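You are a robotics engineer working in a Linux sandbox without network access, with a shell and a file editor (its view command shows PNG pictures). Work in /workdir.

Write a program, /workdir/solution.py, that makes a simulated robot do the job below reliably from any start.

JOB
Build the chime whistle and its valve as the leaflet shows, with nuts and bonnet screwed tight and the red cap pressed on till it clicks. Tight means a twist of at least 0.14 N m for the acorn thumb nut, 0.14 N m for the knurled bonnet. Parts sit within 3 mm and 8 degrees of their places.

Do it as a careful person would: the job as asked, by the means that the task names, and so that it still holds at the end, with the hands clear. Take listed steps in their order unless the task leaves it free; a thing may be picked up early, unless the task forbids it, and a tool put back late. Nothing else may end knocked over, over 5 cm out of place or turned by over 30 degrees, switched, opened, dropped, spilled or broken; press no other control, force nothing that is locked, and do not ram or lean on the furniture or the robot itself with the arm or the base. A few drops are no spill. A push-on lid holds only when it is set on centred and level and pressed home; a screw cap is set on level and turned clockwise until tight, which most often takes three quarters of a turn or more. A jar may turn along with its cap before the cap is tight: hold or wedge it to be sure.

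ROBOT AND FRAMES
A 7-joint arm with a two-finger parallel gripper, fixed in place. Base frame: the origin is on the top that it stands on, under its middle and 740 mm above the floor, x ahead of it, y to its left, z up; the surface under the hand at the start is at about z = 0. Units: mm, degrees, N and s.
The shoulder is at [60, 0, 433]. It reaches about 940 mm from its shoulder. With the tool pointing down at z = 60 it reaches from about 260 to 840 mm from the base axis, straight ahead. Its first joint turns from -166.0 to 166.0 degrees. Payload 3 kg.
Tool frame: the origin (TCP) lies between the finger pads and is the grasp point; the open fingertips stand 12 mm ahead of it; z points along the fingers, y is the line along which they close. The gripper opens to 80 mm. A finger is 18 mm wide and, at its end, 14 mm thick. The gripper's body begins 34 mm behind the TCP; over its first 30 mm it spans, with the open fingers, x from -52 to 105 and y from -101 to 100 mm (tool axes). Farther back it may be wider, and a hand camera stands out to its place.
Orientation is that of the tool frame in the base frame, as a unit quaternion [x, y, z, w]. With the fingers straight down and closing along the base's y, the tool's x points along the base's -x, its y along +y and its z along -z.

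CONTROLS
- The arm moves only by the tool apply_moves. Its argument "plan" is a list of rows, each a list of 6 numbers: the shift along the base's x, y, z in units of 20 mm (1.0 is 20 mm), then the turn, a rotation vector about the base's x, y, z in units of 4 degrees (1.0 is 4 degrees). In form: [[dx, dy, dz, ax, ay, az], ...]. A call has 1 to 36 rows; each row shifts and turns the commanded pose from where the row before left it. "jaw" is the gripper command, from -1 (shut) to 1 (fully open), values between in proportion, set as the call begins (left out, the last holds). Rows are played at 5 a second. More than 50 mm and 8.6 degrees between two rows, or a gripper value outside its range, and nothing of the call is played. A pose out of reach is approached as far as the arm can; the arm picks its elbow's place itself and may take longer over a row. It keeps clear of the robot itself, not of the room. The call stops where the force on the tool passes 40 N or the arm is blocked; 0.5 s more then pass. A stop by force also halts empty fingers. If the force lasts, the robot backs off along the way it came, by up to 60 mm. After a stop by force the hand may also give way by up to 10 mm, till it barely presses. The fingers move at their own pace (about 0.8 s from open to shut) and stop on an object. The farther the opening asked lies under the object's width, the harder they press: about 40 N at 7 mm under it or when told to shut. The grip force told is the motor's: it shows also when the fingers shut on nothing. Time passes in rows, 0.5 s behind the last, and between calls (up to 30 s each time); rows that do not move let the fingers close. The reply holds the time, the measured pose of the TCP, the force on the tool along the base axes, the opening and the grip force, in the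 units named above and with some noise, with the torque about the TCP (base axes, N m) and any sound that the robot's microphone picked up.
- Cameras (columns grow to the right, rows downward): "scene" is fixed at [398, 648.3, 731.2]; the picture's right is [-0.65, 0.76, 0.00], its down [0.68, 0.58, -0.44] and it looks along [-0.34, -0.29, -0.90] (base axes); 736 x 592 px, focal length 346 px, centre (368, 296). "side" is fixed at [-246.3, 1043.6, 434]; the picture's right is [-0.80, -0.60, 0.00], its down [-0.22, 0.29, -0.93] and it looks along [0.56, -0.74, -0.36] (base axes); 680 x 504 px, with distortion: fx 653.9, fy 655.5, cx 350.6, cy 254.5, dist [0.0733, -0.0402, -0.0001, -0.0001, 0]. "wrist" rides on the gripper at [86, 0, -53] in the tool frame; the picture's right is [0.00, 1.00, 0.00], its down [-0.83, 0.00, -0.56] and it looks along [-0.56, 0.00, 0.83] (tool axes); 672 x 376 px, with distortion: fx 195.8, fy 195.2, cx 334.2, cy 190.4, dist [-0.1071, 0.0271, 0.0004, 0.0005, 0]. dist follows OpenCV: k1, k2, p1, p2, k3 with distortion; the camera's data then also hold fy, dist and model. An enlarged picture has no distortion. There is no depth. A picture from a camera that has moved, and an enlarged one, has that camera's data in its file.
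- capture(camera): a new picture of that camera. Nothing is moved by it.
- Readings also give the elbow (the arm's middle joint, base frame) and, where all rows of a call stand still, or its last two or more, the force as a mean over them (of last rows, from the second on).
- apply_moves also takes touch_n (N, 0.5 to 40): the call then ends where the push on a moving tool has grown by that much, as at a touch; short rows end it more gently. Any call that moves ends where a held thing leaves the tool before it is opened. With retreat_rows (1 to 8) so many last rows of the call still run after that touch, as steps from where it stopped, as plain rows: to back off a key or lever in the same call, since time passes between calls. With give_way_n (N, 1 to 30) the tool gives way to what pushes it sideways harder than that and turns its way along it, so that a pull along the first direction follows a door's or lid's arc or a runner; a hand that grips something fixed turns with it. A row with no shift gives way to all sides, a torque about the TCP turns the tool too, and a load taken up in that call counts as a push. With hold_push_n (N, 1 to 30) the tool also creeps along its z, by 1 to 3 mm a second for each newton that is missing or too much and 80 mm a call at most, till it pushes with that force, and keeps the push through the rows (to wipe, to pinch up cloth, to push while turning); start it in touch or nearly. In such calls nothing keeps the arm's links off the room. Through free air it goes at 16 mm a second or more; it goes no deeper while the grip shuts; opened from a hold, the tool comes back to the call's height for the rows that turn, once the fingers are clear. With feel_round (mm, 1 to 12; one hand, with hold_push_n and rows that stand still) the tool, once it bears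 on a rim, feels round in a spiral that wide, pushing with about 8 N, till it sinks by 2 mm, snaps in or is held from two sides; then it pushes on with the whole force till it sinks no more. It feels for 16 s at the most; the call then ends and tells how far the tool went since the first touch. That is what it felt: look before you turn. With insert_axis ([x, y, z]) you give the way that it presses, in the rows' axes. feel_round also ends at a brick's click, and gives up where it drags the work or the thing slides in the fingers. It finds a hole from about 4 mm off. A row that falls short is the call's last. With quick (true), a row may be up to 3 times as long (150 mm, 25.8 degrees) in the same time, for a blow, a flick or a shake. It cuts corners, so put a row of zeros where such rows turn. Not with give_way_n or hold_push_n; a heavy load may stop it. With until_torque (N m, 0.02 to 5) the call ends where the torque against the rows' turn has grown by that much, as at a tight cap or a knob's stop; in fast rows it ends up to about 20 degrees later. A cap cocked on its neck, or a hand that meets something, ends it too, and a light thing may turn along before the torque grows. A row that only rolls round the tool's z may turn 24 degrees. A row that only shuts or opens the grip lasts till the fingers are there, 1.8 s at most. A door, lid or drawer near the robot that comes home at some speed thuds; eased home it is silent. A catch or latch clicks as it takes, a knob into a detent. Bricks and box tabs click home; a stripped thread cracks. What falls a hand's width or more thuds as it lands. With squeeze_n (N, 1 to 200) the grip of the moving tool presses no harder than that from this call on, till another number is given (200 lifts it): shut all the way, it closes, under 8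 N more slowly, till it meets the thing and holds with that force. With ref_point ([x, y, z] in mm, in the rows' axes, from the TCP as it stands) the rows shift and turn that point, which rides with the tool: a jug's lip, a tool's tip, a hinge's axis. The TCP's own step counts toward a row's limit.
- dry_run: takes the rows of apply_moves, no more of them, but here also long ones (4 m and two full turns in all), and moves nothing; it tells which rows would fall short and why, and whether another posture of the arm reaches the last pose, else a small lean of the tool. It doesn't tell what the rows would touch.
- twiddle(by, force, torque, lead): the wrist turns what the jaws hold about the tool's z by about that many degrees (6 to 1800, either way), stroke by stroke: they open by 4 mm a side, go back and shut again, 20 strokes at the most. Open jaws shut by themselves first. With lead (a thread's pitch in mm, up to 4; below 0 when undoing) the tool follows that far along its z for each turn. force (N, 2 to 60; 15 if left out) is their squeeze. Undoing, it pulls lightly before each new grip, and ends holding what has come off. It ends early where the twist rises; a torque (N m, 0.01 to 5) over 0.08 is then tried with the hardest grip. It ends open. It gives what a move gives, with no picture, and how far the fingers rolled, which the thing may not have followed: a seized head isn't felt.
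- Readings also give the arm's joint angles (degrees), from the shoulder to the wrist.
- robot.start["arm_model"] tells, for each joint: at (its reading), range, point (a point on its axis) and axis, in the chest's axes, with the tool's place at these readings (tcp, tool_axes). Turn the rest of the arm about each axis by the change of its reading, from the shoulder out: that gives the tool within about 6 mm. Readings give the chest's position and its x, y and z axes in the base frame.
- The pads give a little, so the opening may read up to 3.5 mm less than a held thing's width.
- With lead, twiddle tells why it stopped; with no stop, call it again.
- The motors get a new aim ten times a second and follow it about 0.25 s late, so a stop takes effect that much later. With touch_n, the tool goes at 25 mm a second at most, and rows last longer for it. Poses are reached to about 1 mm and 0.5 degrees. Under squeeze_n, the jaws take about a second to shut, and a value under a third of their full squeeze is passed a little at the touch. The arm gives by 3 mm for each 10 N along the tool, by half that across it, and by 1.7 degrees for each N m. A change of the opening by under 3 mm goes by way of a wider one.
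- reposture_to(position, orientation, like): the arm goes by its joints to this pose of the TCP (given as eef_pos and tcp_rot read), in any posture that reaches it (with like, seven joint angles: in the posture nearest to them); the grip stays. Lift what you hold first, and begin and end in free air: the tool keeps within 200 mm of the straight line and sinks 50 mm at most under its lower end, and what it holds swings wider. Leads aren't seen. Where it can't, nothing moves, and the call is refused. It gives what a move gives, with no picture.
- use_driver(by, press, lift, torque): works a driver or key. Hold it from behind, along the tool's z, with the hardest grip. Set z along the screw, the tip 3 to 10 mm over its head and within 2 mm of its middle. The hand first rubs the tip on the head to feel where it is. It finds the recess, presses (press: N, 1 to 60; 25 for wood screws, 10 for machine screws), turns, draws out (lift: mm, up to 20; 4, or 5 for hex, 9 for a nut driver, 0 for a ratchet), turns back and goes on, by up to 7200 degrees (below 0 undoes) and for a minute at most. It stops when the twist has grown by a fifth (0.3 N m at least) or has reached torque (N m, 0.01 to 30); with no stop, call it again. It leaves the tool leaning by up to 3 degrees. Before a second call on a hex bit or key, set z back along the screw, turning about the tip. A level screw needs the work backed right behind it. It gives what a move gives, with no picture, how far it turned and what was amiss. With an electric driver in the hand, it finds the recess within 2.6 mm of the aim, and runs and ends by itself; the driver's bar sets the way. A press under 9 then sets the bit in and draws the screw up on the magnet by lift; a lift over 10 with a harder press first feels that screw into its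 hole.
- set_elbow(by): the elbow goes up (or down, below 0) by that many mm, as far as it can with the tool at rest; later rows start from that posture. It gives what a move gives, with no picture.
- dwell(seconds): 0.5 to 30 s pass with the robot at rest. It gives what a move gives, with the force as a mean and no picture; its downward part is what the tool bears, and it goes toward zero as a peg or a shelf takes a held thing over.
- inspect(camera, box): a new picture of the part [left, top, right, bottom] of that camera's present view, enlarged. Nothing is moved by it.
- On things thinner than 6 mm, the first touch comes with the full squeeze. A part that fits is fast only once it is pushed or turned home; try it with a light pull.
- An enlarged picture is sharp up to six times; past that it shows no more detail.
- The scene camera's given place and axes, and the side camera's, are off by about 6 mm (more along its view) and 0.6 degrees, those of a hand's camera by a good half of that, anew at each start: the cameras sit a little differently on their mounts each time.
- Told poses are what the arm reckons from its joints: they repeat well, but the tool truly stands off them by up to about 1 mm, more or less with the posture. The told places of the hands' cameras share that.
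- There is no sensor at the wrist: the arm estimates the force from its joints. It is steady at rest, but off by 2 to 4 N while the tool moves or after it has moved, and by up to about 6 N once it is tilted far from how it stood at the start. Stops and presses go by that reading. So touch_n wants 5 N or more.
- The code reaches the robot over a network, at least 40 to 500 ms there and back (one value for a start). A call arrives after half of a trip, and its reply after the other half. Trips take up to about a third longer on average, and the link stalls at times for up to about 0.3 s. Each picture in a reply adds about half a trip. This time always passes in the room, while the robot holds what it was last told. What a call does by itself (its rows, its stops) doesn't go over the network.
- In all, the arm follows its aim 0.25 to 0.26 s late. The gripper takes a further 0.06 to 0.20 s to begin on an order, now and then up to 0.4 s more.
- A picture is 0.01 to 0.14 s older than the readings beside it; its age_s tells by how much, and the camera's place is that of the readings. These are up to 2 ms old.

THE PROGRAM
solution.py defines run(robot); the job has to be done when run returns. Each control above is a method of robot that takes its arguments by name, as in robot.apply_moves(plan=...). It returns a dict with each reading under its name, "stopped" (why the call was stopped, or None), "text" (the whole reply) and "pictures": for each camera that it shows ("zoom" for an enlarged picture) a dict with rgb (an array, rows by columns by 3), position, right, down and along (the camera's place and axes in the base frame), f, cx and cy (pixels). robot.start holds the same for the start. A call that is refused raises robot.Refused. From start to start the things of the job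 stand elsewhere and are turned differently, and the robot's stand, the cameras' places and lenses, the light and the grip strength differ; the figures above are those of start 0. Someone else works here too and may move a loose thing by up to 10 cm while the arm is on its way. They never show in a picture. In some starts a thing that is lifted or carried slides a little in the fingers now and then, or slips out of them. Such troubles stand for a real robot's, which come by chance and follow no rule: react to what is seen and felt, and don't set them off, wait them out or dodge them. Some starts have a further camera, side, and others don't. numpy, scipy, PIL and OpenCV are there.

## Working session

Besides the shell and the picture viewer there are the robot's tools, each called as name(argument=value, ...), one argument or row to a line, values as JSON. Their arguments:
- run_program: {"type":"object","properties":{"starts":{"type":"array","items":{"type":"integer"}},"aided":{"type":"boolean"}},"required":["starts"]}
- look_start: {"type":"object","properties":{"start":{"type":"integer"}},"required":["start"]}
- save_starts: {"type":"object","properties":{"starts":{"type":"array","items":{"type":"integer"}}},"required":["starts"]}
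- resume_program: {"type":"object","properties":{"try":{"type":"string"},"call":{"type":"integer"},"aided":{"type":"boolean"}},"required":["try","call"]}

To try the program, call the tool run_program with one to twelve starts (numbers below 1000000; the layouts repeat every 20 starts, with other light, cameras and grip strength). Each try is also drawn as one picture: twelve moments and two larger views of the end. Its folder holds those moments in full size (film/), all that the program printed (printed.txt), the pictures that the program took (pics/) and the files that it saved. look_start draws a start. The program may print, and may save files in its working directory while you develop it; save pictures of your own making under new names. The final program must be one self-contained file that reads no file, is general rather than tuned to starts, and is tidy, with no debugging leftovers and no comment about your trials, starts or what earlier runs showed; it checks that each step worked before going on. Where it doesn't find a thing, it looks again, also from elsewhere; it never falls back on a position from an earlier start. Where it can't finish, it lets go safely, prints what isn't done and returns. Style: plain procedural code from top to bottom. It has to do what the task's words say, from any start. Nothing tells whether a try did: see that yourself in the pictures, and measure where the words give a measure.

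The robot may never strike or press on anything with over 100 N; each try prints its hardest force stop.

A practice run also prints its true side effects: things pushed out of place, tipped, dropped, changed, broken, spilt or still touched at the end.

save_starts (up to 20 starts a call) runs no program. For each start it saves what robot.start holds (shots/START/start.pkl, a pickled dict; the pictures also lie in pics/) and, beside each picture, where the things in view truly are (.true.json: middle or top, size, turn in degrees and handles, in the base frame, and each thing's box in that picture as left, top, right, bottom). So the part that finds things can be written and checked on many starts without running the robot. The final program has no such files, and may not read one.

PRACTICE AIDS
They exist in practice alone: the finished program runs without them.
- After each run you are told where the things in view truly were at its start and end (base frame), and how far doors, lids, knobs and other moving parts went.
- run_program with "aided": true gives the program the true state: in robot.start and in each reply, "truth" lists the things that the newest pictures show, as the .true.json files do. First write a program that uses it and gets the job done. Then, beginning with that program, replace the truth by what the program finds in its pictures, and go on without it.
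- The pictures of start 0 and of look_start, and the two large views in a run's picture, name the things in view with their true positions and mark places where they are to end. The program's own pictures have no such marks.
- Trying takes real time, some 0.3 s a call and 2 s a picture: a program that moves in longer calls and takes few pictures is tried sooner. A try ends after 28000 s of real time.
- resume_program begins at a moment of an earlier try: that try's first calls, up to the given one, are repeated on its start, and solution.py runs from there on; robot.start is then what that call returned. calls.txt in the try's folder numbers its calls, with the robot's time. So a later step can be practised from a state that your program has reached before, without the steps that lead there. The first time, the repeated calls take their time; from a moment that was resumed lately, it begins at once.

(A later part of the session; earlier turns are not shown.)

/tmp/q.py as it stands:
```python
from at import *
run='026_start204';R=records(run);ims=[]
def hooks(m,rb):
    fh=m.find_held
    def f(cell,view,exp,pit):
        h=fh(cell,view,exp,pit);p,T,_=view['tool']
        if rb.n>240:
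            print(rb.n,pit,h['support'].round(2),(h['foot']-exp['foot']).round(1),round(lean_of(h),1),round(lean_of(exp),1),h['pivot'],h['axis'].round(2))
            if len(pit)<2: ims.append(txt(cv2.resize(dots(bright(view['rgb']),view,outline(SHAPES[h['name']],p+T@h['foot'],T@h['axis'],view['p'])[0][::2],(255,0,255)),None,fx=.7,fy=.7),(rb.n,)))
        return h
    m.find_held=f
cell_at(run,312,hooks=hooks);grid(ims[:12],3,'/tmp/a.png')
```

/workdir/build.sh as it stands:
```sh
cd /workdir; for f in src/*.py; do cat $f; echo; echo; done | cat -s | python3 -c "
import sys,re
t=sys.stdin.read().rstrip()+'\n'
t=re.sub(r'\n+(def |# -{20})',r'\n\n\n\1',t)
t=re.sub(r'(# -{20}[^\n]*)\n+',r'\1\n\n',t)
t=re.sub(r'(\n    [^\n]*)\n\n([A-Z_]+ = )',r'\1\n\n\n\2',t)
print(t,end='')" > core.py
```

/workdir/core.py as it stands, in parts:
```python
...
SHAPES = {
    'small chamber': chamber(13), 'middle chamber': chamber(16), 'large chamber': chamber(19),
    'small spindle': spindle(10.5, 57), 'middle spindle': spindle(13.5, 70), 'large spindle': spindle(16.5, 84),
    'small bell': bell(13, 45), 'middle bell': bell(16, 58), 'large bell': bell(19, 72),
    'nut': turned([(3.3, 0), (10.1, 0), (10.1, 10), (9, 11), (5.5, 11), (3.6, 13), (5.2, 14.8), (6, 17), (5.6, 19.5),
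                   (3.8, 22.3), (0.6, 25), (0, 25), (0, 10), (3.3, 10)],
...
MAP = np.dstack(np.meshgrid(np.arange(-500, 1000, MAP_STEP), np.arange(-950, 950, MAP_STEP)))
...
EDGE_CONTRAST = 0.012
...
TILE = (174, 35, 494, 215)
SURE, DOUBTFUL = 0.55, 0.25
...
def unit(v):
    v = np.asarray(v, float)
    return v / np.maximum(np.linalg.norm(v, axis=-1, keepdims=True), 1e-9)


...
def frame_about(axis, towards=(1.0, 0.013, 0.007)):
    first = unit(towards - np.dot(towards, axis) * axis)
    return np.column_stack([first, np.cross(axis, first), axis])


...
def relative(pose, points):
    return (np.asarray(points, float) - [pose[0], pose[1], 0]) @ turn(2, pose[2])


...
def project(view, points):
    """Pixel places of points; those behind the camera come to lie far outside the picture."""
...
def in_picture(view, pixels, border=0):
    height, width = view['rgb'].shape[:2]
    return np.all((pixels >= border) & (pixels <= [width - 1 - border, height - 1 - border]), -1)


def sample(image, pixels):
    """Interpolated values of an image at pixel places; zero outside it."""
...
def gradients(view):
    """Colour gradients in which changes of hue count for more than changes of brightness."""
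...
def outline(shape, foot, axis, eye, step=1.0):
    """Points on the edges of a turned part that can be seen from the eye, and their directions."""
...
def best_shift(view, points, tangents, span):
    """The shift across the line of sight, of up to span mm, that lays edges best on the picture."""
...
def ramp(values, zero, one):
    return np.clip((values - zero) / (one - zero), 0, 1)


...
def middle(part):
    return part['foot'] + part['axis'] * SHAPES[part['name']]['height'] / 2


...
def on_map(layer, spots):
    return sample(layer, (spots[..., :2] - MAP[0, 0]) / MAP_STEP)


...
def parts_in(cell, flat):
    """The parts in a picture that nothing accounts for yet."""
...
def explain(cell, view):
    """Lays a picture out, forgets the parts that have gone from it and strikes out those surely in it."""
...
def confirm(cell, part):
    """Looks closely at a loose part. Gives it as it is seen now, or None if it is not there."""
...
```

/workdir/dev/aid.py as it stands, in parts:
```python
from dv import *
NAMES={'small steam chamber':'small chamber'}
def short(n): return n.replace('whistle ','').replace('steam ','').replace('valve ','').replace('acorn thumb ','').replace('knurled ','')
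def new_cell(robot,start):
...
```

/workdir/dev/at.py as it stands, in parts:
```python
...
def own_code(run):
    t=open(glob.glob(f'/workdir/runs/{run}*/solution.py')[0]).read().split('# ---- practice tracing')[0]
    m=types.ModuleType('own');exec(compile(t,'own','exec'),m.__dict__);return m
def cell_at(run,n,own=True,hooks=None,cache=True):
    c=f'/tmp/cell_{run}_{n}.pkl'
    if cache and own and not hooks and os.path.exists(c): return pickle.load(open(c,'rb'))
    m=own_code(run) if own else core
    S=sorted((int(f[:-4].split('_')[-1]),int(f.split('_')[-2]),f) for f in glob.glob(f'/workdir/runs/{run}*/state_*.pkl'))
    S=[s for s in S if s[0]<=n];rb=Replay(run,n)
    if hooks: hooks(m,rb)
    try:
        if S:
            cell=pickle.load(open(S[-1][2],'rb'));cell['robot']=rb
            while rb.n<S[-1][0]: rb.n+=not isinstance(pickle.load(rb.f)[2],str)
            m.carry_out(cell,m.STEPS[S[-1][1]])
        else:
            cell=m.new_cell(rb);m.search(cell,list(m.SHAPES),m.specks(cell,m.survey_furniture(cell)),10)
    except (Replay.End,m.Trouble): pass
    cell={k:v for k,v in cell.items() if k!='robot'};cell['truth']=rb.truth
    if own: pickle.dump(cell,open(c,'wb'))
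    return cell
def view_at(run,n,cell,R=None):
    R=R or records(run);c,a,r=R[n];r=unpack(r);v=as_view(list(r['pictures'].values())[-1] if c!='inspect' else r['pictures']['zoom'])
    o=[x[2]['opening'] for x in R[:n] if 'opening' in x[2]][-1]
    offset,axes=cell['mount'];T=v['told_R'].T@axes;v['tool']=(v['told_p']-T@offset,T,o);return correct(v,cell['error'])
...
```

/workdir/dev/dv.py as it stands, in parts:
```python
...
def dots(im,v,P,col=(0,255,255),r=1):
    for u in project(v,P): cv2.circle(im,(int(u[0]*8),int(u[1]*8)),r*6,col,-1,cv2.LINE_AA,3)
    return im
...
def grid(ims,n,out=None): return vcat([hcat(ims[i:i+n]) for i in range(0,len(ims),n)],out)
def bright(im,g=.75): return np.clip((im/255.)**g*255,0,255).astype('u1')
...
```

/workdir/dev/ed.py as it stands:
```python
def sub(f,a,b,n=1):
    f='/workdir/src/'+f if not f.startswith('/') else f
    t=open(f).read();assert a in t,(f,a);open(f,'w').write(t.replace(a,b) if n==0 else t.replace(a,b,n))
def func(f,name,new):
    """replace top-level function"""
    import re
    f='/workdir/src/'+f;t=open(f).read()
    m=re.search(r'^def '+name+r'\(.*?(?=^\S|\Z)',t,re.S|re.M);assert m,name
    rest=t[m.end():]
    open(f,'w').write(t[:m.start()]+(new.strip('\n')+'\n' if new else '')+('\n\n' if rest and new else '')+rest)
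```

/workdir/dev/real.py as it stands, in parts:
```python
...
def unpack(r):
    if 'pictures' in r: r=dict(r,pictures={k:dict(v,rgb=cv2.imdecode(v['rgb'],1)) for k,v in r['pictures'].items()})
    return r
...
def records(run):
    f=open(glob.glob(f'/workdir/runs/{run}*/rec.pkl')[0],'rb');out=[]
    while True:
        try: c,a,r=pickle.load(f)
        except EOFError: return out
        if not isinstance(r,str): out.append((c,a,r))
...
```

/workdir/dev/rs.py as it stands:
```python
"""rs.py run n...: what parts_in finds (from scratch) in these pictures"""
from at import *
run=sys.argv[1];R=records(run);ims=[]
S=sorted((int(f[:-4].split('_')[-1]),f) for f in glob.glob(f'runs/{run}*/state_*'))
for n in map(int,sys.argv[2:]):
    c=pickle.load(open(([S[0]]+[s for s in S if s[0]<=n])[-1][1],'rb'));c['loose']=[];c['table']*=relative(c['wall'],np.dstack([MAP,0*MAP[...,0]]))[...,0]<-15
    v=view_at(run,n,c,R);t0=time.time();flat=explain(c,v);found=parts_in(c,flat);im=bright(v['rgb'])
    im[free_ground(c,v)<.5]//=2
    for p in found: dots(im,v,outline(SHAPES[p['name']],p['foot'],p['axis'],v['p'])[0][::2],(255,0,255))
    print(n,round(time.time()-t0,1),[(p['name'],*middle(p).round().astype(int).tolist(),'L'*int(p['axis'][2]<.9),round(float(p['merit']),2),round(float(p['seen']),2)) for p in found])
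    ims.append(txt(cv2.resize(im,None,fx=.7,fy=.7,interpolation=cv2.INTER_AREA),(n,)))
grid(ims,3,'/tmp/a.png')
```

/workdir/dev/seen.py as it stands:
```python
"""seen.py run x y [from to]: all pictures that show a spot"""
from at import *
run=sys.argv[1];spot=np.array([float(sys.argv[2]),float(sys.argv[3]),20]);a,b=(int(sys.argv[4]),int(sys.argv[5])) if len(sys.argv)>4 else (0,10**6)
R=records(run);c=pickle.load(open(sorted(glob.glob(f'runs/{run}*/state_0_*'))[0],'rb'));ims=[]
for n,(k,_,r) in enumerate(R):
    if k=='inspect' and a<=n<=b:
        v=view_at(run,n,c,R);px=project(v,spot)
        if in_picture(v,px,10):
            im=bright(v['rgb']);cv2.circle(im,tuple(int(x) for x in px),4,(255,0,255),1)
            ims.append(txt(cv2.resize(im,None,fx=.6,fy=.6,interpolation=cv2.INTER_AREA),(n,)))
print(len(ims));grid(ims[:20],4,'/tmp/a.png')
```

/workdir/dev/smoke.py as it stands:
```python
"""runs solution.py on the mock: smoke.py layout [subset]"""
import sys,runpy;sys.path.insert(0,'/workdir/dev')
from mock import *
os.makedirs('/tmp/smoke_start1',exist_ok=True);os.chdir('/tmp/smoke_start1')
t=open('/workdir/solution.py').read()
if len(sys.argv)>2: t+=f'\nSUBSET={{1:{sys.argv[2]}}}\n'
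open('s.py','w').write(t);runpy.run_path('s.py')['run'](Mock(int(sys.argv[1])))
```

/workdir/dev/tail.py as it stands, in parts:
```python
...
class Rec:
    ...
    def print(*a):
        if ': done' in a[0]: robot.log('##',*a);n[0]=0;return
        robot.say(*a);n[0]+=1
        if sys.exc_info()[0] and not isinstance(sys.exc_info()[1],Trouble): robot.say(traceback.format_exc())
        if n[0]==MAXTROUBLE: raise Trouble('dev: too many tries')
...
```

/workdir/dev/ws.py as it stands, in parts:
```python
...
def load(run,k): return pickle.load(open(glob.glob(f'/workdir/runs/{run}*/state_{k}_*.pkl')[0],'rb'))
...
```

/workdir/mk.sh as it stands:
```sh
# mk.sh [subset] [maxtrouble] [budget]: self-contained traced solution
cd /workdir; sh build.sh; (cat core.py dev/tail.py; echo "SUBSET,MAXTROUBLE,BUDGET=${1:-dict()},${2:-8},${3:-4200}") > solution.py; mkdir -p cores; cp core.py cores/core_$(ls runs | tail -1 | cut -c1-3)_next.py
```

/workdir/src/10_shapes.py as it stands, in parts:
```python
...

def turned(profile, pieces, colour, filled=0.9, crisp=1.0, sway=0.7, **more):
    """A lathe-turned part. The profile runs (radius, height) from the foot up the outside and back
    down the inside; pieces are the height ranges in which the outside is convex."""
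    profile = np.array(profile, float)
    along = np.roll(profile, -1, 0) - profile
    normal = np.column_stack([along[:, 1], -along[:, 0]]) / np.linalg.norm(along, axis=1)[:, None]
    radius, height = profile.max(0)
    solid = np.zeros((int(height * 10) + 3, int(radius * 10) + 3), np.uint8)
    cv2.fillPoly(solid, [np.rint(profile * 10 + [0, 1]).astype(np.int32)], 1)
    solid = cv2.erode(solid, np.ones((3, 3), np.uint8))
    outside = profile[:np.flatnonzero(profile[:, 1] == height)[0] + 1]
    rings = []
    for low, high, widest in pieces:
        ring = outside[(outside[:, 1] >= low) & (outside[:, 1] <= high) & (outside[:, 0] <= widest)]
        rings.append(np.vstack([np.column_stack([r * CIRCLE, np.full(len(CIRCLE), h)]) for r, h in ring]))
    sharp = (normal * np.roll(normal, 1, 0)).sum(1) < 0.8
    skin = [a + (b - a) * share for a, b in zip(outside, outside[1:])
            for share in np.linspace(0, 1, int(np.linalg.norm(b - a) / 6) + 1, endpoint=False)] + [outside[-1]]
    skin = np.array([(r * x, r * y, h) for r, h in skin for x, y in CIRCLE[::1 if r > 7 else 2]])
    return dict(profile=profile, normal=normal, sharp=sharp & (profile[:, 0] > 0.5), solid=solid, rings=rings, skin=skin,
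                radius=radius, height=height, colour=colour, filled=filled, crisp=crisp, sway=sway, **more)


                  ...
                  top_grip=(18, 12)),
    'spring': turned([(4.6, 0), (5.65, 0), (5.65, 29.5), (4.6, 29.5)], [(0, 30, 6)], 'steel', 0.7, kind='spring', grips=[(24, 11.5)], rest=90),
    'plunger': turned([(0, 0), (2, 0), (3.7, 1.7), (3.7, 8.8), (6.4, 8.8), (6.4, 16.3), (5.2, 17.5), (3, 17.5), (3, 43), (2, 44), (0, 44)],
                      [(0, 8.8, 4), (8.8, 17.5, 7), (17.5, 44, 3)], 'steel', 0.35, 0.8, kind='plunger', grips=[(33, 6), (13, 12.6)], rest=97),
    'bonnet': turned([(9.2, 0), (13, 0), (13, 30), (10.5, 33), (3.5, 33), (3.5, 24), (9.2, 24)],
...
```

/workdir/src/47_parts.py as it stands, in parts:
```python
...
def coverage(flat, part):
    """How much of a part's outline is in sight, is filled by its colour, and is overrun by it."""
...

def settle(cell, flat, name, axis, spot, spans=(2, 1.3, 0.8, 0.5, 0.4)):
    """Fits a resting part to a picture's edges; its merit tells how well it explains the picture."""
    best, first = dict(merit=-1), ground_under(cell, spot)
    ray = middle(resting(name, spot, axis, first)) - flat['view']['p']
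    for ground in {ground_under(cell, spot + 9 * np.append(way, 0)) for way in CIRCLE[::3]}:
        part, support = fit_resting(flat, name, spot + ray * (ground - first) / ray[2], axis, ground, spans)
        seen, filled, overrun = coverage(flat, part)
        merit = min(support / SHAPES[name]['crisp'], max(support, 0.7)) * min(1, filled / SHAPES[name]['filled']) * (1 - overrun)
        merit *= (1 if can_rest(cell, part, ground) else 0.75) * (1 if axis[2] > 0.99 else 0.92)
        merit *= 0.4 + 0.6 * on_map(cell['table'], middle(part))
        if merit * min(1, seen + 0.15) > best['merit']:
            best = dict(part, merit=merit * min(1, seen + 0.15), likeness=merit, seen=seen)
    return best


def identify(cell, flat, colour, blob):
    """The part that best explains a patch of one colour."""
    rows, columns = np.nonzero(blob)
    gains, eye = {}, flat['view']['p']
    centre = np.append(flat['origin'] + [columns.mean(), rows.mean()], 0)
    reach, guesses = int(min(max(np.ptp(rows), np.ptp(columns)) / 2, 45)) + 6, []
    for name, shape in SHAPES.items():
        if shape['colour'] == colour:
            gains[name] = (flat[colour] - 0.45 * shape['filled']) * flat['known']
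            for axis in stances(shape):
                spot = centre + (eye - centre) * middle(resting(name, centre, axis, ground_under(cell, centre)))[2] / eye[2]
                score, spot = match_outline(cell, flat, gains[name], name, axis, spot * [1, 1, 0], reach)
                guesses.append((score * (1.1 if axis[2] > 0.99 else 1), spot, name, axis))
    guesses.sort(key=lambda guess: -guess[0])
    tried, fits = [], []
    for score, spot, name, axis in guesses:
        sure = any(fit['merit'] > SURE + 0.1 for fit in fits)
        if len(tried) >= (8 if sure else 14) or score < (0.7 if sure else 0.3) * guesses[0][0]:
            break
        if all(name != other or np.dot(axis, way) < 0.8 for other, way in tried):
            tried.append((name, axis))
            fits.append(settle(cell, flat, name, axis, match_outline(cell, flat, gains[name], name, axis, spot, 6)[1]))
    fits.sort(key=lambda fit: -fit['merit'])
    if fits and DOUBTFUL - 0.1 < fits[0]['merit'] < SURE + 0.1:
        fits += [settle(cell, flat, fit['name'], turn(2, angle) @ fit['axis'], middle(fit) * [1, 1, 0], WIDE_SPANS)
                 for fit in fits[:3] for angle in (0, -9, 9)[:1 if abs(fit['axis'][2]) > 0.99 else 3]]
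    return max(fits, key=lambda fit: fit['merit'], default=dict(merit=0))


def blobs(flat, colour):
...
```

View /tmp/a.png

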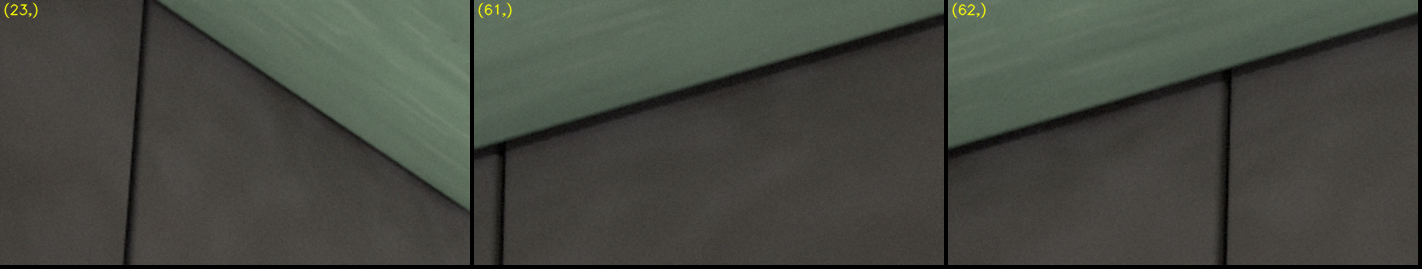

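```bash
cd /workdir && sed -i 's/cell_at(run,312/cell_at(run,283/' /tmp/q.py && dev/py /tmp/q.py
```

```text
middle bell: the middle bell slipped out of the fingers
249 (0,) 0.86 [ 1.1  0.3 -0.9] 64.4 64.2 [0. 0. 3.] [ 0.9   0.   -0.43]
256 () 0.84 [-3.1  0.   2.4] 65.5 64.4 [0. 0. 3.] [ 0.91  0.   -0.42]
262 () 0.85 [-0.  -0.   2.3] 64.5 65.5 [0. 0. 3.] [ 0.9   0.   -0.43]
middle bell: the middle bell does not go on
270 () 0.9 [-0.  -0.   0.1] 64.3 64.5 [0. 0. 3.] [ 0.9   0.   -0.43]
276 () 0.91 [0.1 0.  0.5] 63.9 64.5 [0. 0. 3.] [ 0.9   0.   -0.44]
279 () 0.87 [-0.1  0.  -0.2] 64.6 64.5 [0. 0. 3.] [ 0.9   0.   -0.43]
```

View /tmp/a.png

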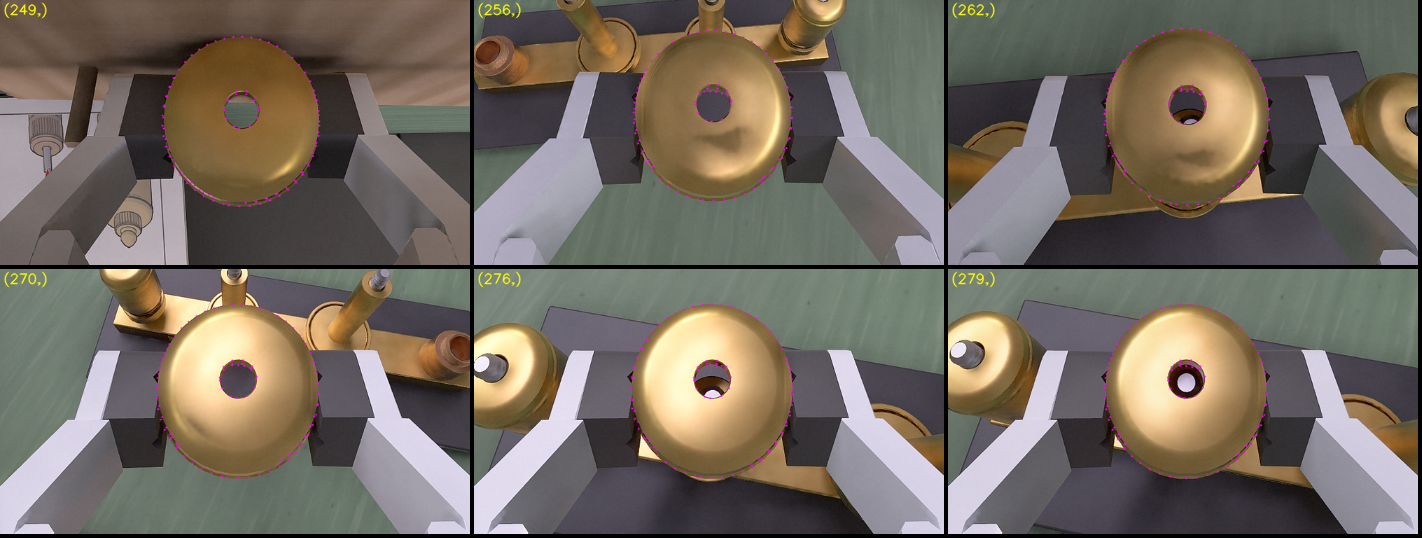

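```bash
cd /workdir && cat > dev/end.py <<'E'
"""end.py run-number: the last close look of each try, with the sounds and stops"""
from at import *
ims=[]
for d in sorted(glob.glob(f'runs/{sys.argv[1]}_*')):
    R=records(os.path.basename(d));r=unpack([r[2] for r in R if r[0]=='inspect'][-1]);t=open(d+'/trace.txt').read()
    print(d,'snap',t.count('heard: snap'),'crack',t.count('crack'),'thud',t.count('thud'),'torque stops',t.count('torque grew'),'done',t.count(': done'))
    ims.append(txt(cv2.resize(bright(r['pictures']['zoom']['rgb']),None,fx=.5,fy=.5,interpolation=cv2.INTER_AREA),(d[-6:],)))
grid(ims,4,'/tmp/a.png')
E
dev/py dev/end.py 026
```

```text
runs/026_start203 snap 1 crack 0 thud 0 torque stops 8 done 16
runs/026_start204 snap 1 crack 0 thud 1 torque stops 10 done 16
runs/026_start205 snap 1 crack 0 thud 0 torque stops 8 done 16
runs/026_start206 snap 0 crack 0 thud 0 torque stops 0 done 4
```

View /tmp/a.png

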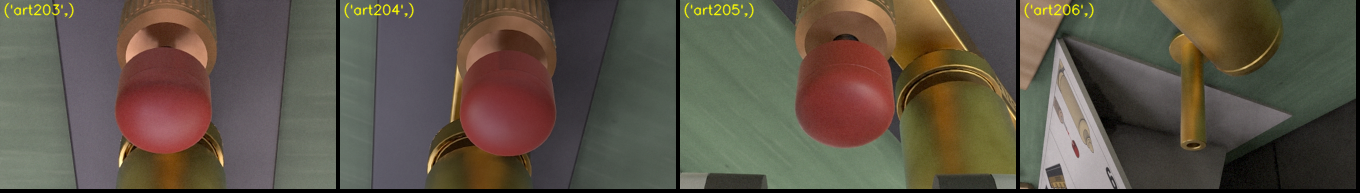

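```bash
cd /workdir && cat > dev/reg.py <<'E'
"""reg.py old|new runs...: detection from scratch on the survey's close looks"""
from at import *
NM={'steam chamber':'chamber','whistle spindle':'spindle','whistle bell':'bell','valve ':'','acorn thumb ':'','knurled ':'','red ':'','push ':''}
def nm(s):
    for a,b in NM.items(): s=s.replace(a,b)
    return 'cap' if 'cap' in s else s
tot=np.zeros(5);t0=time.time()
for run in sys.argv[2:]:
    m=own_code('026_start203') if sys.argv[1]=='old' else core
    R=records(run);f=sorted(glob.glob(f'runs/{run}*/state_*'),key=lambda f:int(f[:-4].split('_')[-1]))[0];N=int(f[:-4].split('_')[-1]);c0=pickle.load(open(f,'rb'))
    c0['table']=c0['table']*(relative(c0['leaflet'],np.dstack([MAP,0*MAP[...,0]]))[...,0]<211) if m is core else c0['table']
    for n,(k,a,r) in enumerate(R[:N]):
        if k=='inspect' and n>16 and a['box']!=list(TILE) and 'truth' in r:
            c=dict(c0,loose=[]);v=view_at(run,n,c,R);T=r['truth'];T=T['things'] if isinstance(T,dict) else T
            for p in m.parts_in(c,m.explain(c,v)):
                if p['seen']<.6: continue
                ok=any(nm(t['name'])==p['name'] and np.linalg.norm(t['centre']-middle(p))<5 for t in T) or p['name']=='cap' and p['merit']>.6
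                tot[(0 if p['merit']>SURE else 1) if ok else (2 if p['merit']>SURE else 3 if p['merit']>SURE-.2 else 4)]+=1
                if not ok and p['merit']>SURE-.1: print('  false',run,n,p['name'],middle(p).round(),p['axis'].round(1),round(p['merit'],2))
    print(run,tot,round(time.time()-t0),flush=True)
E
RUNS="026_start203 026_start204 026_start205 026_start206 024_start102 024_start111 024_start108 024_start100"
(dev/py dev/reg.py old $RUNS > /tmp/old.txt 2>&1 &  dev/py dev/reg.py new $RUNS > /tmp/new.txt 2>&1; wait); cat /tmp/old.txt; echo; cat /tmp/new.txt
```

```text
  false 026_start203 19 bonnet [381. 555.  27.] [ 0. -0.  1.] 0.55
  false 026_start203 19 plunger [426. 179.   6.] [-0.7  0.7 -0.1] 0.52
026_start203 [21.  0.  1.  1.  1.] 21
  false 026_start204 35 plunger [ 265. -140.   32.] [-0.  0.  1.] 0.5
026_start204 [44.  1.  1.  4.  1.] 43
026_start205 [65.  1.  1.  4.  3.] 62
  false 026_start206 19 nut [279.  32.   8.] [-0.  -0.9 -0.5] 0.55
  false 026_start206 19 plunger [144.  90.   6.] [-0.5 -0.9 -0.1] 0.49
  false 026_start206 28 nut [531. 439.  13.] [-0.  0.  1.] 0.48
  false 026_start206 49 plunger [ 180. -252.    6.] [-1.  -0.1 -0.1] 0.53
026_start206 [82.  4.  1. 11. 11.] 88
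  false 024_start102 20 nut [ 389. -107.    8.] [-0.  -0.9 -0.5] 0.55
  false 024_start102 20 plunger [ 477. -108.   22.] [0. 0. 1.] 0.64
024_start102 [103.   9.   3.  12.  11.] 110
  false 024_start111 20 nut [ 380. -224.    8.] [-0.  -0.9 -0.5] 0.6
024_start111 [121.  11.   4.  12.  12.] 122
  false 024_start108 19 small chamber [346. -30.  12.] [0.9 0.2 0.3] 0.52
  false 024_start108 19 cap [365. 220.   8.] [-0.  0.  1.] 0.55
  false 024_start108 73 plunger [496. 108.   6.] [ 0.9  0.3 -0.1] 0.57
024_start108 [140.  14.   5.  14.  16.] 146
024_start100 [163.  14.   5.  14.  16.] 161

  false 026_start203 19 bonnet [381. 555.  27.] [ 0. -0.  1.] 0.55
  false 026_start203 19 plunger [426. 179.   6.] [-0.7  0.7 -0.1] 0.52
026_start203 [21.  0.  1.  1.  1.] 25
  false 026_start204 35 plunger [ 265. -140.   32.] [-0.  0.  1.] 0.5
026_start204 [44.  1.  1.  4.  1.] 52
026_start205 [65.  1.  1.  5.  2.] 72
  false 026_start206 19 nut [278.  32.   8.] [-0.1 -0.9 -0.5] 0.56
  false 026_start206 19 plunger [144.  89.   6.] [-0.5 -0.9 -0.1] 0.5
  false 026_start206 28 nut [531. 441.  13.] [0. 0. 1.] 0.47
  false 026_start206 49 plunger [ 180. -252.    6.] [-1.  -0.1 -0.1] 0.53
026_start206 [82.  5.  2.  9.  3.] 97
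  false 024_start102 20 nut [ 388. -107.    8.] [-0.1 -0.9 -0.5] 0.56
024_start102 [104.  10.   3.  11.   3.] 124
  false 024_start111 20 nut [ 380. -224.    8.] [-0.1 -0.9 -0.5] 0.6
024_start111 [122.  12.   4.  12.   3.] 145
  false 024_start108 19 small chamber [345. -31.  12.] [0.9 0.1 0.3] 0.53
  false 024_start108 19 cap [365. 220.   8.] [-0.  0.  1.] 0.55
  false 024_start108 73 plunger [496. 109.   6.] [ 0.9  0.3 -0.1] 0.58
024_start108 [142.  15.   5.  14.   5.] 177
024_start100 [165.  15.   5.  14.   5.] 194
```

```bash
cd /workdir && dev/py dev/rs.py 026_start206 49 && cp /tmp/a.png /tmp/b.png && dev/py dev/rs.py 026_start204 35 && cp /tmp/a.png /tmp/c.png && dev/py dev/rs.py 024_start108 73 && cp /tmp/a.png /tmp/d.png && dev/py dev/seen.py 026_start206 153 102 17 200 && python3 -c "
import cv2,numpy as np
a=np.hstack([cv2.imread(f'/tmp/{x}.png') for x in 'bcd']);b=cv2.imread('/tmp/a.png');W=max(a.shape[1],b.shape[1])
cv2.imwrite('/tmp/a.png',np.vstack([np.pad(i,((0,0),(0,W-i.shape[1]),(0,0))) for i in (a,b[:460])]))"
```

```text
49 1.2 [('cap', 245, -253, 8, '', 0.74, 1.0), ('plunger', 180, -252, 6, 'L', 0.53, 1.0)]
35 0.6 [('plunger', 265, -140, 32, '', 0.5, 1.0)]
73 0.8 [('plunger', 496, 109, 6, 'L', 0.58, 1.0)]
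11
```

View /tmp/a.png

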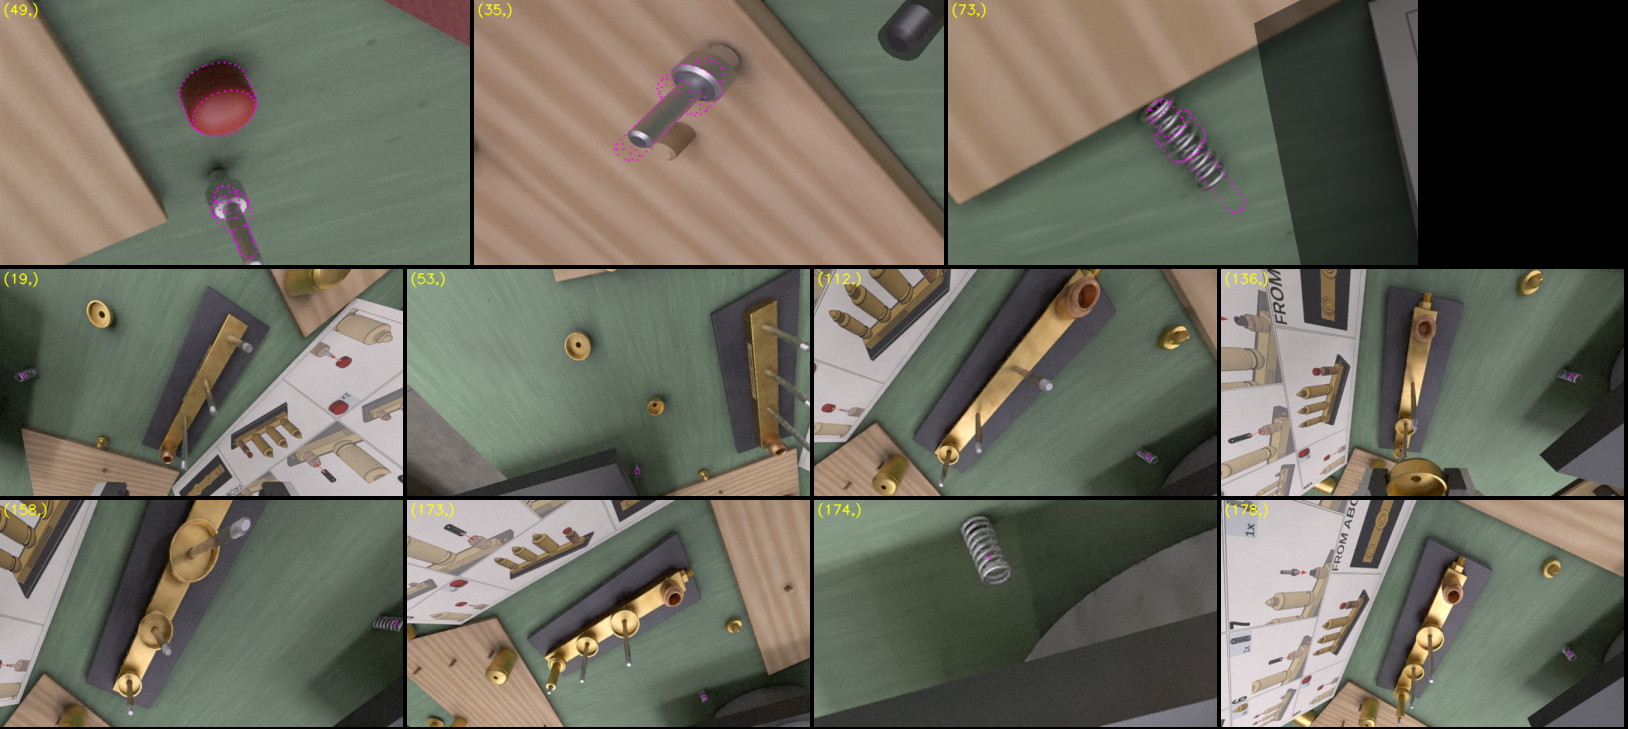

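```bash
cd /workdir && cat > /tmp/e.py <<'E'
from ed import *
sub('47_parts.py',"""    fits.sort(key=lambda fit: -fit['merit'])
""","""    fits.sort(key=lambda fit: -fit['merit'])
    if colour == 'steel':
        for fit in {(fit['name'], fit['axis'][2] > 0.99): fit for fit in fits[::-1]}.values():
            shift = best_shift(flat['view'], *outline(SHAPES[fit['name']], fit['foot'], fit['axis'], eye), 10)
            spot = middle(fit) + shift - (middle(fit) - eye) * shift[2] / (middle(fit) - eye)[2]
            fits.append(settle(cell, flat, fit['name'], fit['axis'], spot * [1, 1, 0]))
""")
sub('47_parts.py',"""        if len(tried) >= (8 if sure else 14) or score < (0.7 if sure else 0.3) * guesses[0][0]:
            break
        if all(""","""        enough = len(tried) >= (8 if sure else 14) or score < (0.7 if sure else 0.3) * guesses[0][0]
        if enough and (colour != 'steel' or any(name == other and abs(axis[2] - way[2]) < 0.5 for other, way in tried)):
            continue
        if all(""")
E
dev/py /tmp/e.py; sh build.sh; cat > /tmp/q.py <<'E'
from at import *
s0=core.settle
def st(cell,flat,name,axis,spot,*a):
    r=s0(cell,flat,name,axis,spot,*a)
    if r['merit']>.3 and name in('spring','plunger'): print('   ',name,middle(r).round(),r['axis'].round(1),round(r['merit'],2),np.round(coverage(flat,r),2))
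    return r
core.settle=st
for run,n in(('026_start206',49),('026_start204',35),('024_start108',73)):
    R=records(run);c=pickle.load(open(sorted(glob.glob(f'runs/{run}*/state_*'))[0],'rb'));c['loose']=[]
    v=view_at(run,n,c,R);print(run,[(p['name'],middle(p).round(),round(p['merit'],2)) for p in core.parts_in(c,core.explain(c,v))])
E
dev/py /tmp/q.py
```

```text
    plunger [ 180. -252.    6.] [-1.  -0.1 -0.1] 0.53 [1.   0.32 0.  ]
    plunger [ 205. -250.    6.] [ 1.  -0.  -0.1] 0.47 [0.89 0.29 0.  ]
    plunger [ 194. -250.   22.] [ 0. -0.  1.] 0.49 [0.84 0.27 0.  ]
    plunger [ 181. -261.    6.] [-0.7 -0.7 -0.1] 0.32 [1.   0.27 0.  ]
    plunger [ 187. -251.    6.] [-1.  -0.1 -0.1] 0.56 [1.  0.3 0. ]
    plunger [ 203. -249.   22.] [-0.  0.  1.] 0.6 [0.97 0.24 0.  ]
    plunger [ 180. -251.    6.] [-1.  -0.1 -0.1] 0.52 [1.   0.31 0.  ]
    plunger [ 180. -252.    6.] [-1.  -0.1 -0.1] 0.53 [1.   0.32 0.  ]
    plunger [ 179. -251.    6.] [-1.  -0.1 -0.1] 0.52 [1.   0.31 0.  ]
    plunger [ 194. -250.   22.] [ 0. -0.  1.] 0.49 [0.85 0.28 0.  ]
    plunger [ 205. -250.    6.] [ 1.  -0.1 -0.1] 0.47 [0.89 0.29 0.  ]
    plunger [ 205. -250.    6.] [ 1.  -0.1 -0.1] 0.46 [0.9  0.29 0.  ]
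    plunger [ 205. -249.    6.] [ 1.   0.  -0.1] 0.46 [0.9  0.29 0.  ]
026_start206 [('cap', array([ 245., -253.,    8.]), np.float64(0.74)), ('plunger', array([ 203., -249.,   22.]), np.float64(0.6))]
    plunger [ 265. -140.   32.] [-0.  0.  1.] 0.5 [1.   0.31 0.  ]
    plunger [ 263. -155.   16.] [-0.2 -1.  -0.1] 0.42 [1.   0.34 0.05]
    plunger [ 264. -130.   16.] [-0.3  0.9 -0.1] 0.3 [0.91 0.27 0.01]
    plunger [ 264. -150.   16.] [-0.2 -1.  -0.1] 0.53 [1.   0.34 0.  ]
    plunger [ 267. -132.   32.] [-0. -0.  1.] 0.79 [1.   0.32 0.  ]
    plunger [ 265. -140.   32.] [-0.  0.  1.] 0.49 [1.   0.31 0.  ]
    plunger [ 263. -154.   16.] [-0.2 -1.  -0.1] 0.5 [1.   0.34 0.05]
    plunger [ 263. -155.   16.] [-0.2 -1.  -0.1] 0.45 [1.   0.34 0.05]
    plunger [ 263. -154.   16.] [-0.2 -1.  -0.1] 0.49 [1.   0.34 0.05]
    plunger [ 264. -129.   16.] [-0.3  1.  -0.1] 0.31 [0.92 0.27 0.  ]
    plunger [ 266. -129.   16.] [-0.   1.  -0.1] 0.34 [0.97 0.28 0.  ]
026_start204 [('plunger', array([ 267., -132.,   32.]), np.float64(0.79))]
    plunger [496. 108.   6.] [ 0.9  0.3 -0.1] 0.57 [1.   0.61 0.  ]
    plunger [489. 106.   6.] [-0.8 -0.5 -0.1] 0.32 [1.   0.57 0.02]
    spring [492. 105.   6.] [ 1.   0.3 -0. ] 0.46 [1.   0.64 0.  ]
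    spring [492. 105.   6.] [-1.  -0.3  0. ] 0.46 [1.   0.64 0.  ]
    plunger [486. 110.  22.] [ 0. -0.  1.] 0.44 [1.   0.5  0.24]
    plunger [501. 119.   6.] [ 0.5  0.9 -0.1] 0.35 [0.79 0.43 0.12]
    plunger [495. 118.   6.] [-0.3  0.9 -0.1] 0.32 [0.79 0.39 0.1 ]
    plunger [505. 103.   6.] [ 0.9 -0.5 -0.1] 0.38 [1.   0.35 0.1 ]
    plunger [492.  97.   6.] [-0.3 -1.  -0.1] 0.34 [1.   0.32 0.13]
    plunger [497. 108.   6.] [ 0.9  0.3 -0.1] 0.58 [1.   0.61 0.  ]
    plunger [479. 107.  22.] [-0.  0.  1.] 0.49 [1.   0.48 0.15]
    spring [492. 105.   6.] [ 1.   0.3 -0. ] 0.45 [1.   0.63 0.  ]
    plunger [496. 109.   6.] [ 0.9  0.3 -0.1] 0.58 [1.   0.61 0.  ]
    plunger [496. 109.   6.] [ 0.9  0.3 -0.1] 0.58 [1.   0.61 0.  ]
    plunger [496. 108.   6.] [ 0.9  0.4 -0.1] 0.57 [1.   0.6  0.01]
    spring [492. 105.   6.] [ 0.9  0.3 -0. ] 0.46 [1.   0.64 0.  ]
    spring [492. 105.   6.] [ 1.   0.2 -0. ] 0.43 [1.   0.62 0.01]
    spring [492. 105.   6.] [ 0.9  0.3 -0. ] 0.48 [1.   0.64 0.  ]
    spring [492. 105.   6.] [-0.9 -0.3  0. ] 0.46 [1.   0.64 0.  ]
    spring [492. 105.   6.] [-1.  -0.2  0. ] 0.41 [1.   0.63 0.  ]
    spring [492. 105.   6.] [-0.9 -0.3  0. ] 0.48 [1.   0.64 0.  ]
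024_start108 [('plunger', array([496., 109.,   6.]), np.float64(0.58))]
```

```bash
cd /workdir && cat > /tmp/e.py <<'E'
from ed import *
sub('47_parts.py',"def settle(",'''def ribs(view, part):
    """How much of a part's near side is crossed by edges, as the turns of a spring make them."""
    line = part['foot'] + np.linspace(0.15, 0.85, 80)[:, None] * SHAPES[part['name']]['height'] * part['axis']
    pixels = project(view, line + 3 * frame_about(part['axis'], view['p'] - part['foot'])[:, 0])
    slope = sum(way * sample(gradient, pixels) for way, gradient in zip(unit(pixels[-1] - pixels[0]), gradients(view)))
    strength = (slope ** 2).sum(1)
    return np.mean(strength / (strength + (2 * EDGE_CONTRAST) ** 2))


def settle(''')
E
dev/py /tmp/e.py; sh build.sh; cat > /tmp/q.py <<'E'
from at import *
for d in sorted(glob.glob('runs/02[456]*')):
    run=os.path.basename(d);R=records(run);S=sorted(glob.glob(f'runs/{run}*/state_*'),key=lambda f:int(f[:-4].split('_')[-1]));c0=pickle.load(open(S[0],'rb'));out={'spring':[],'plunger':[]}
    for n,(k,a,r) in enumerate(R):
        if k=='inspect' and n>20 and a['box']!=list(TILE) and 'truth' in r and a['box'][2]-a['box'][0]<200:
            T=r['truth'];T=T['things'] if isinstance(T,dict) else T
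            for t in T:
                name=t['name'][6:]
                if name in out and t['centre'][2]<35:
                    v=view_at(run,n,c0,R)
                    if v['tool'][2]<14 or not in_picture(v,project(v,np.array(t['centre'],float)),60): continue
                    c=dict(c0,loose=[]);flat=explain(c,v);F=[p for p in parts_in(c,flat) if np.linalg.norm(middle(p)-t['centre'])<15]
                    for p in F: out[name].append((n,p['name'][:2]+'L'*int(p['axis'][2]<.9),round(float(p['merit']),2),round(float(ribs(v,p)),2)))
    print(run,out,flush=True)
E
dev/py /tmp/q.py
```

```text
024_start100 {'spring': [(32, 'sp', 0.83, 0.78), (85, 'sp', 0.79, 0.48), (264, 'sp', 0.85, 0.78), (268, 'sp', 0.79, 0.75), (314, 'sp', 0.73, 0.36), (558, 'sp', 0.86, 0.84), (561, 'sp', 0.88, 0.76)], 'plunger': [(33, 'plL', 0.66, 0.06), (51, 'plL', 0.64, 0.06), (72, 'plL', 0.64, 0.12), (585, 'plL', 0.65, 0.15)]}
024_start102 {'spring': [(49, 'sp', 0.76, 0.74), (611, 'sp', 0.92, 0.8)], 'plunger': [(50, 'pl', 0.72, 0.25), (549, 'pl', 0.74, 0.28), (636, 'pl', 0.73, 0.19)]}
024_start108 {'spring': [(48, 'spL', 0.53, 0.82), (73, 'plL', 0.58, 0.71)], 'plunger': [(49, 'pl', 0.76, 0.17)]}
024_start111 {'spring': [(44, 'sp', 0.83, 0.9), (627, 'sp', 0.82, 0.84)], 'plunger': [(45, 'pl', 0.76, 0.26), (652, 'pl', 0.89, 0.22)]}
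025_start102 {'spring': [(49, 'sp', 0.75, 0.7)], 'plunger': [(50, 'pl', 0.71, 0.26)]}
025_start108 {'spring': [(43, 'spL', 0.51, 0.79), (53, 'plL', 0.41, 0.62), (87, 'plL', 0.48, 0.4), (88, 'plL', 0.47, 0.49), (106, 'plL', 0.52, 0.63), (134, 'plL', 0.54, 0.66), (162, 'plL', 0.49, 0.38), (194, 'plL', 0.51, 0.67), (219, 'plL', 0.53, 0.59), (241, 'plL', 0.5, 0.64), (255, 'plL', 0.57, 0.67)], 'plunger': [(44, 'pl', 0.78, 0.17), (97, 'pl', 0.86, 0.22), (126, 'pl', 0.86, 0.19), (232, 'pl', 0.88, 0.12), (256, 'pl', 0.86, 0.27), (277, 'plL', 0.37, 0.25)]}
025_start111 {'spring': [(45, 'sp', 0.83, 0.9), (123, 'sp', 0.83, 0.88)], 'plunger': [(46, 'pl', 0.73, 0.28), (158, 'pl', 0.81, 0.23), (204, 'plL', 0.7, 0.14), (217, 'plL', 0.73, 0.15), (221, 'plL', 0.64, 0.11), (225, 'plL', 0.69, 0.15)]}
025_start120 {'spring': [(84, 'sp', 0.8, 0.49)], 'plunger': [(36, 'plL', 0.7, 0.15), (59, 'plL', 0.64, 0.11), (71, 'plL', 0.66, 0.12)]}
026_start203 {'spring': [(77, 'sp', 0.73, 0.53), (99, 'sp', 0.71, 0.5), (222, 'sp', 0.8, 0.48), (441, 'sp', 0.87, 0.78)], 'plunger': [(40, 'pl', 0.88, 0.31), (471, 'pl', 0.68, 0.22)]}
026_start204 {'spring': [(34, 'sp', 0.8, 0.86), (406, 'sp', 0.8, 0.79), (554, 'sp', 0.83, 0.88)], 'plunger': [(35, 'pl', 0.79, 0.18), (46, 'pl', 0.9, 0.23), (122, 'pl', 0.61, 0.58), (491, 'pl', 0.69, 0.18), (503, 'pl', 0.56, 0.61), (596, 'pl', 0.89, 0.17)]}
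026_start205 {'spring': [(47, 'sp', 0.87, 0.71), (459, 'sp', 0.87, 0.77)], 'plunger': [(51, 'pl', 0.87, 0.34), (489, 'pl', 0.88, 0.23)]}
026_start206 {'spring': [(174, 'sp', 0.77, 0.86), (191, 'sp', 0.79, 0.87)], 'plunger': [(49, 'pl', 0.6, 0.26), (71, 'pl', 0.63, 0.26)]}
```

```bash
cd /workdir && cat > /tmp/e.py <<'E'
from ed import *
sub('47_parts.py',"        merit *= 0.4 + 0.6 * on_map(cell['table'], middle(part))\n","        merit *= (0.4 + 0.6 * on_map(cell['table'], middle(part))) * (1 + SHAPES[name]['ribbed'] * ramp(ribs(flat['view'], part), 0.35, 0.7))\n")
sub('10_shapes.py',"sway=0.7, **more):","sway=0.7, ribbed=0.0, **more):")
sub('10_shapes.py',"sway=sway, **more)","sway=sway, ribbed=ribbed, **more)")
sub('10_shapes.py',"grips=[(24, 11.5)], rest=90)","grips=[(24, 11.5)], rest=90,\n                     ribbed=0.25)")
sub('10_shapes.py',"(13, 12.6)], rest=97)","(13, 12.6)], rest=97, ribbed=-0.3)")
E
dev/py /tmp/e.py; sh build.sh; cat > dev/conf.py <<'E'
"""conf.py run upto: redo the confirms of a recorded run with the present code"""
from at import *
run=sys.argv[1];ims=[];J=[]
def hooks(m,rb):
    cf=m.confirm
    def f(cell,part):
        J.append((dict(cell,loose=[p for p in cell['loose']],robot=None),part,rb.n+1));return cf(cell,part)
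    m.confirm=f
cell_at(run,int(sys.argv[2]),hooks=hooks);R=records(run)
for c,part,n in J:
    if n>=len(R): break
    v=view_at(run,n,c,R);core.look_at=lambda *a:v;s=core.confirm(c,part);im=bright(v['rgb'])
    print(n,part['name'],middle(part).round(1),round(part['merit'],2),'->',s and (middle(s).round(1),s['axis'].round(1),round(s['merit'],2),round(s['seen'],2)))
    if s: dots(im,v,outline(SHAPES[s['name']],s['foot'],s['axis'],v['p'])[0][::2],(255,0,255))
    ims.append(txt(cv2.resize(im,None,fx=.6,fy=.6,interpolation=cv2.INTER_AREA),(n,)))
grid(ims,4,'/tmp/a.png')
E
dev/py dev/conf.py 026_start206 325
```

```text
middle spindle: the middle spindle is not in sight
middle spindle: the spring is not where it was
middle spindle: the middle spindle is not where it was
middle spindle: the middle spindle is not where it was
middle spindle: the middle spindle is not where it was
middle spindle: the middle spindle is not where it was
middle spindle: the middle spindle is not where it was
middle spindle: the middle spindle is not where it was
185 spring [151.9 102.2  14.8] 0.76 -> (array([152. , 101.4,  14.8]), array([-0.,  0.,  1.]), np.float64(0.74), np.float32(0.0))
195 middle spindle [529.5 439.9  35. ] 0.7 -> (array([529.4, 440.4,  35. ]), array([-0., -0.,  1.]), np.float64(0.56), np.float32(0.79))
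221 middle spindle [529.4 440.4  35. ] 0.84 -> (array([529.6, 440.4,  35. ]), array([-0., -0.,  1.]), np.float64(0.56), np.float32(0.64))
240 middle spindle [529.7 439.7  35. ] 0.82 -> (array([529.3, 440.4,  35. ]), array([-0., -0.,  1.]), np.float64(0.53), np.float32(0.79))
258 middle spindle [529.6 440.8  35. ] 0.8 -> (array([529.7, 440.6,  35. ]), array([-0., -0.,  1.]), np.float64(0.57), np.float32(0.65))
273 middle spindle [529.5 440.7  35. ] 0.76 -> (array([529.4, 440.3,  35. ]), array([-0., -0.,  1.]), np.float64(0.59), np.float32(0.76))
322 middle spindle [529.1 440.5  35. ] 0.78 -> (array([529.6, 440.4,  35. ]), array([-0., -0.,  1.]), np.float64(0.57), np.float32(0.65))
```

View /tmp/a.png

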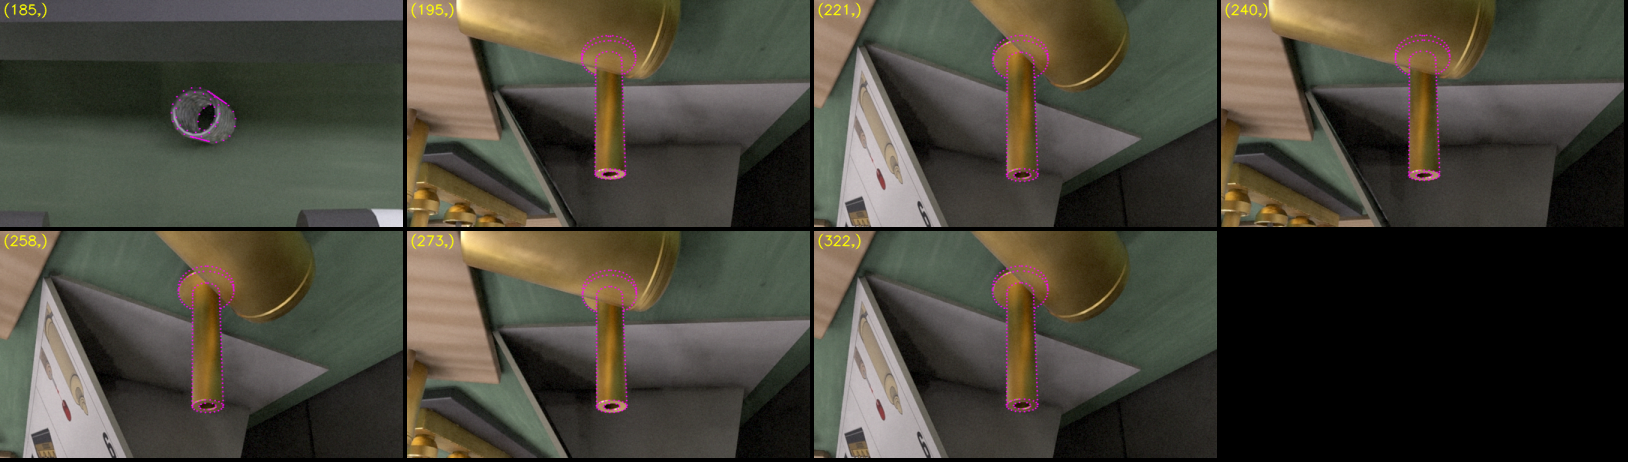

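```bash
cd /workdir && sh mk.sh; (timeout 500 python3 dev/smoke.py 6 "[0,4,8,9,12,13]" 2>&1 | tail -12)
```

```text
   [seat] small chamber [0.01 0.04] 34.0 0.0 lean 0 turned None
   [HIT] -1.6 [527.9  444.76  62.96] 21.0
   [HIT] -1.3 [528.85 442.99  59.5 ] 21.0
   [HIT] -1.3 [528.85 442.99  59.5 ] 21.0
   [HIT] -1.3 [528.85 442.99  59.5 ] 21.0
   [seat] middle spindle [ 0.01 -0.16] -0.0 0.0 lean 60 turned None
   [down] large bell [100.13 500.66  19.46] 90
   [seat] large bell [-0.4  0.3] 0.4 0.2 lean -72 turned None
   [seat] nut on the small bell [-0.17  0.58] -1.8 0.0 lean 0 turned 200.0
   [seat] spring [ 0.08 -0.01] 8.0 0.0 lean 48 turned None
   [seat] plunger [ 0.29 -0.07] -0.0 0.0 lean 0 turned None
[250 356s] end, real 62 cpu 63
```

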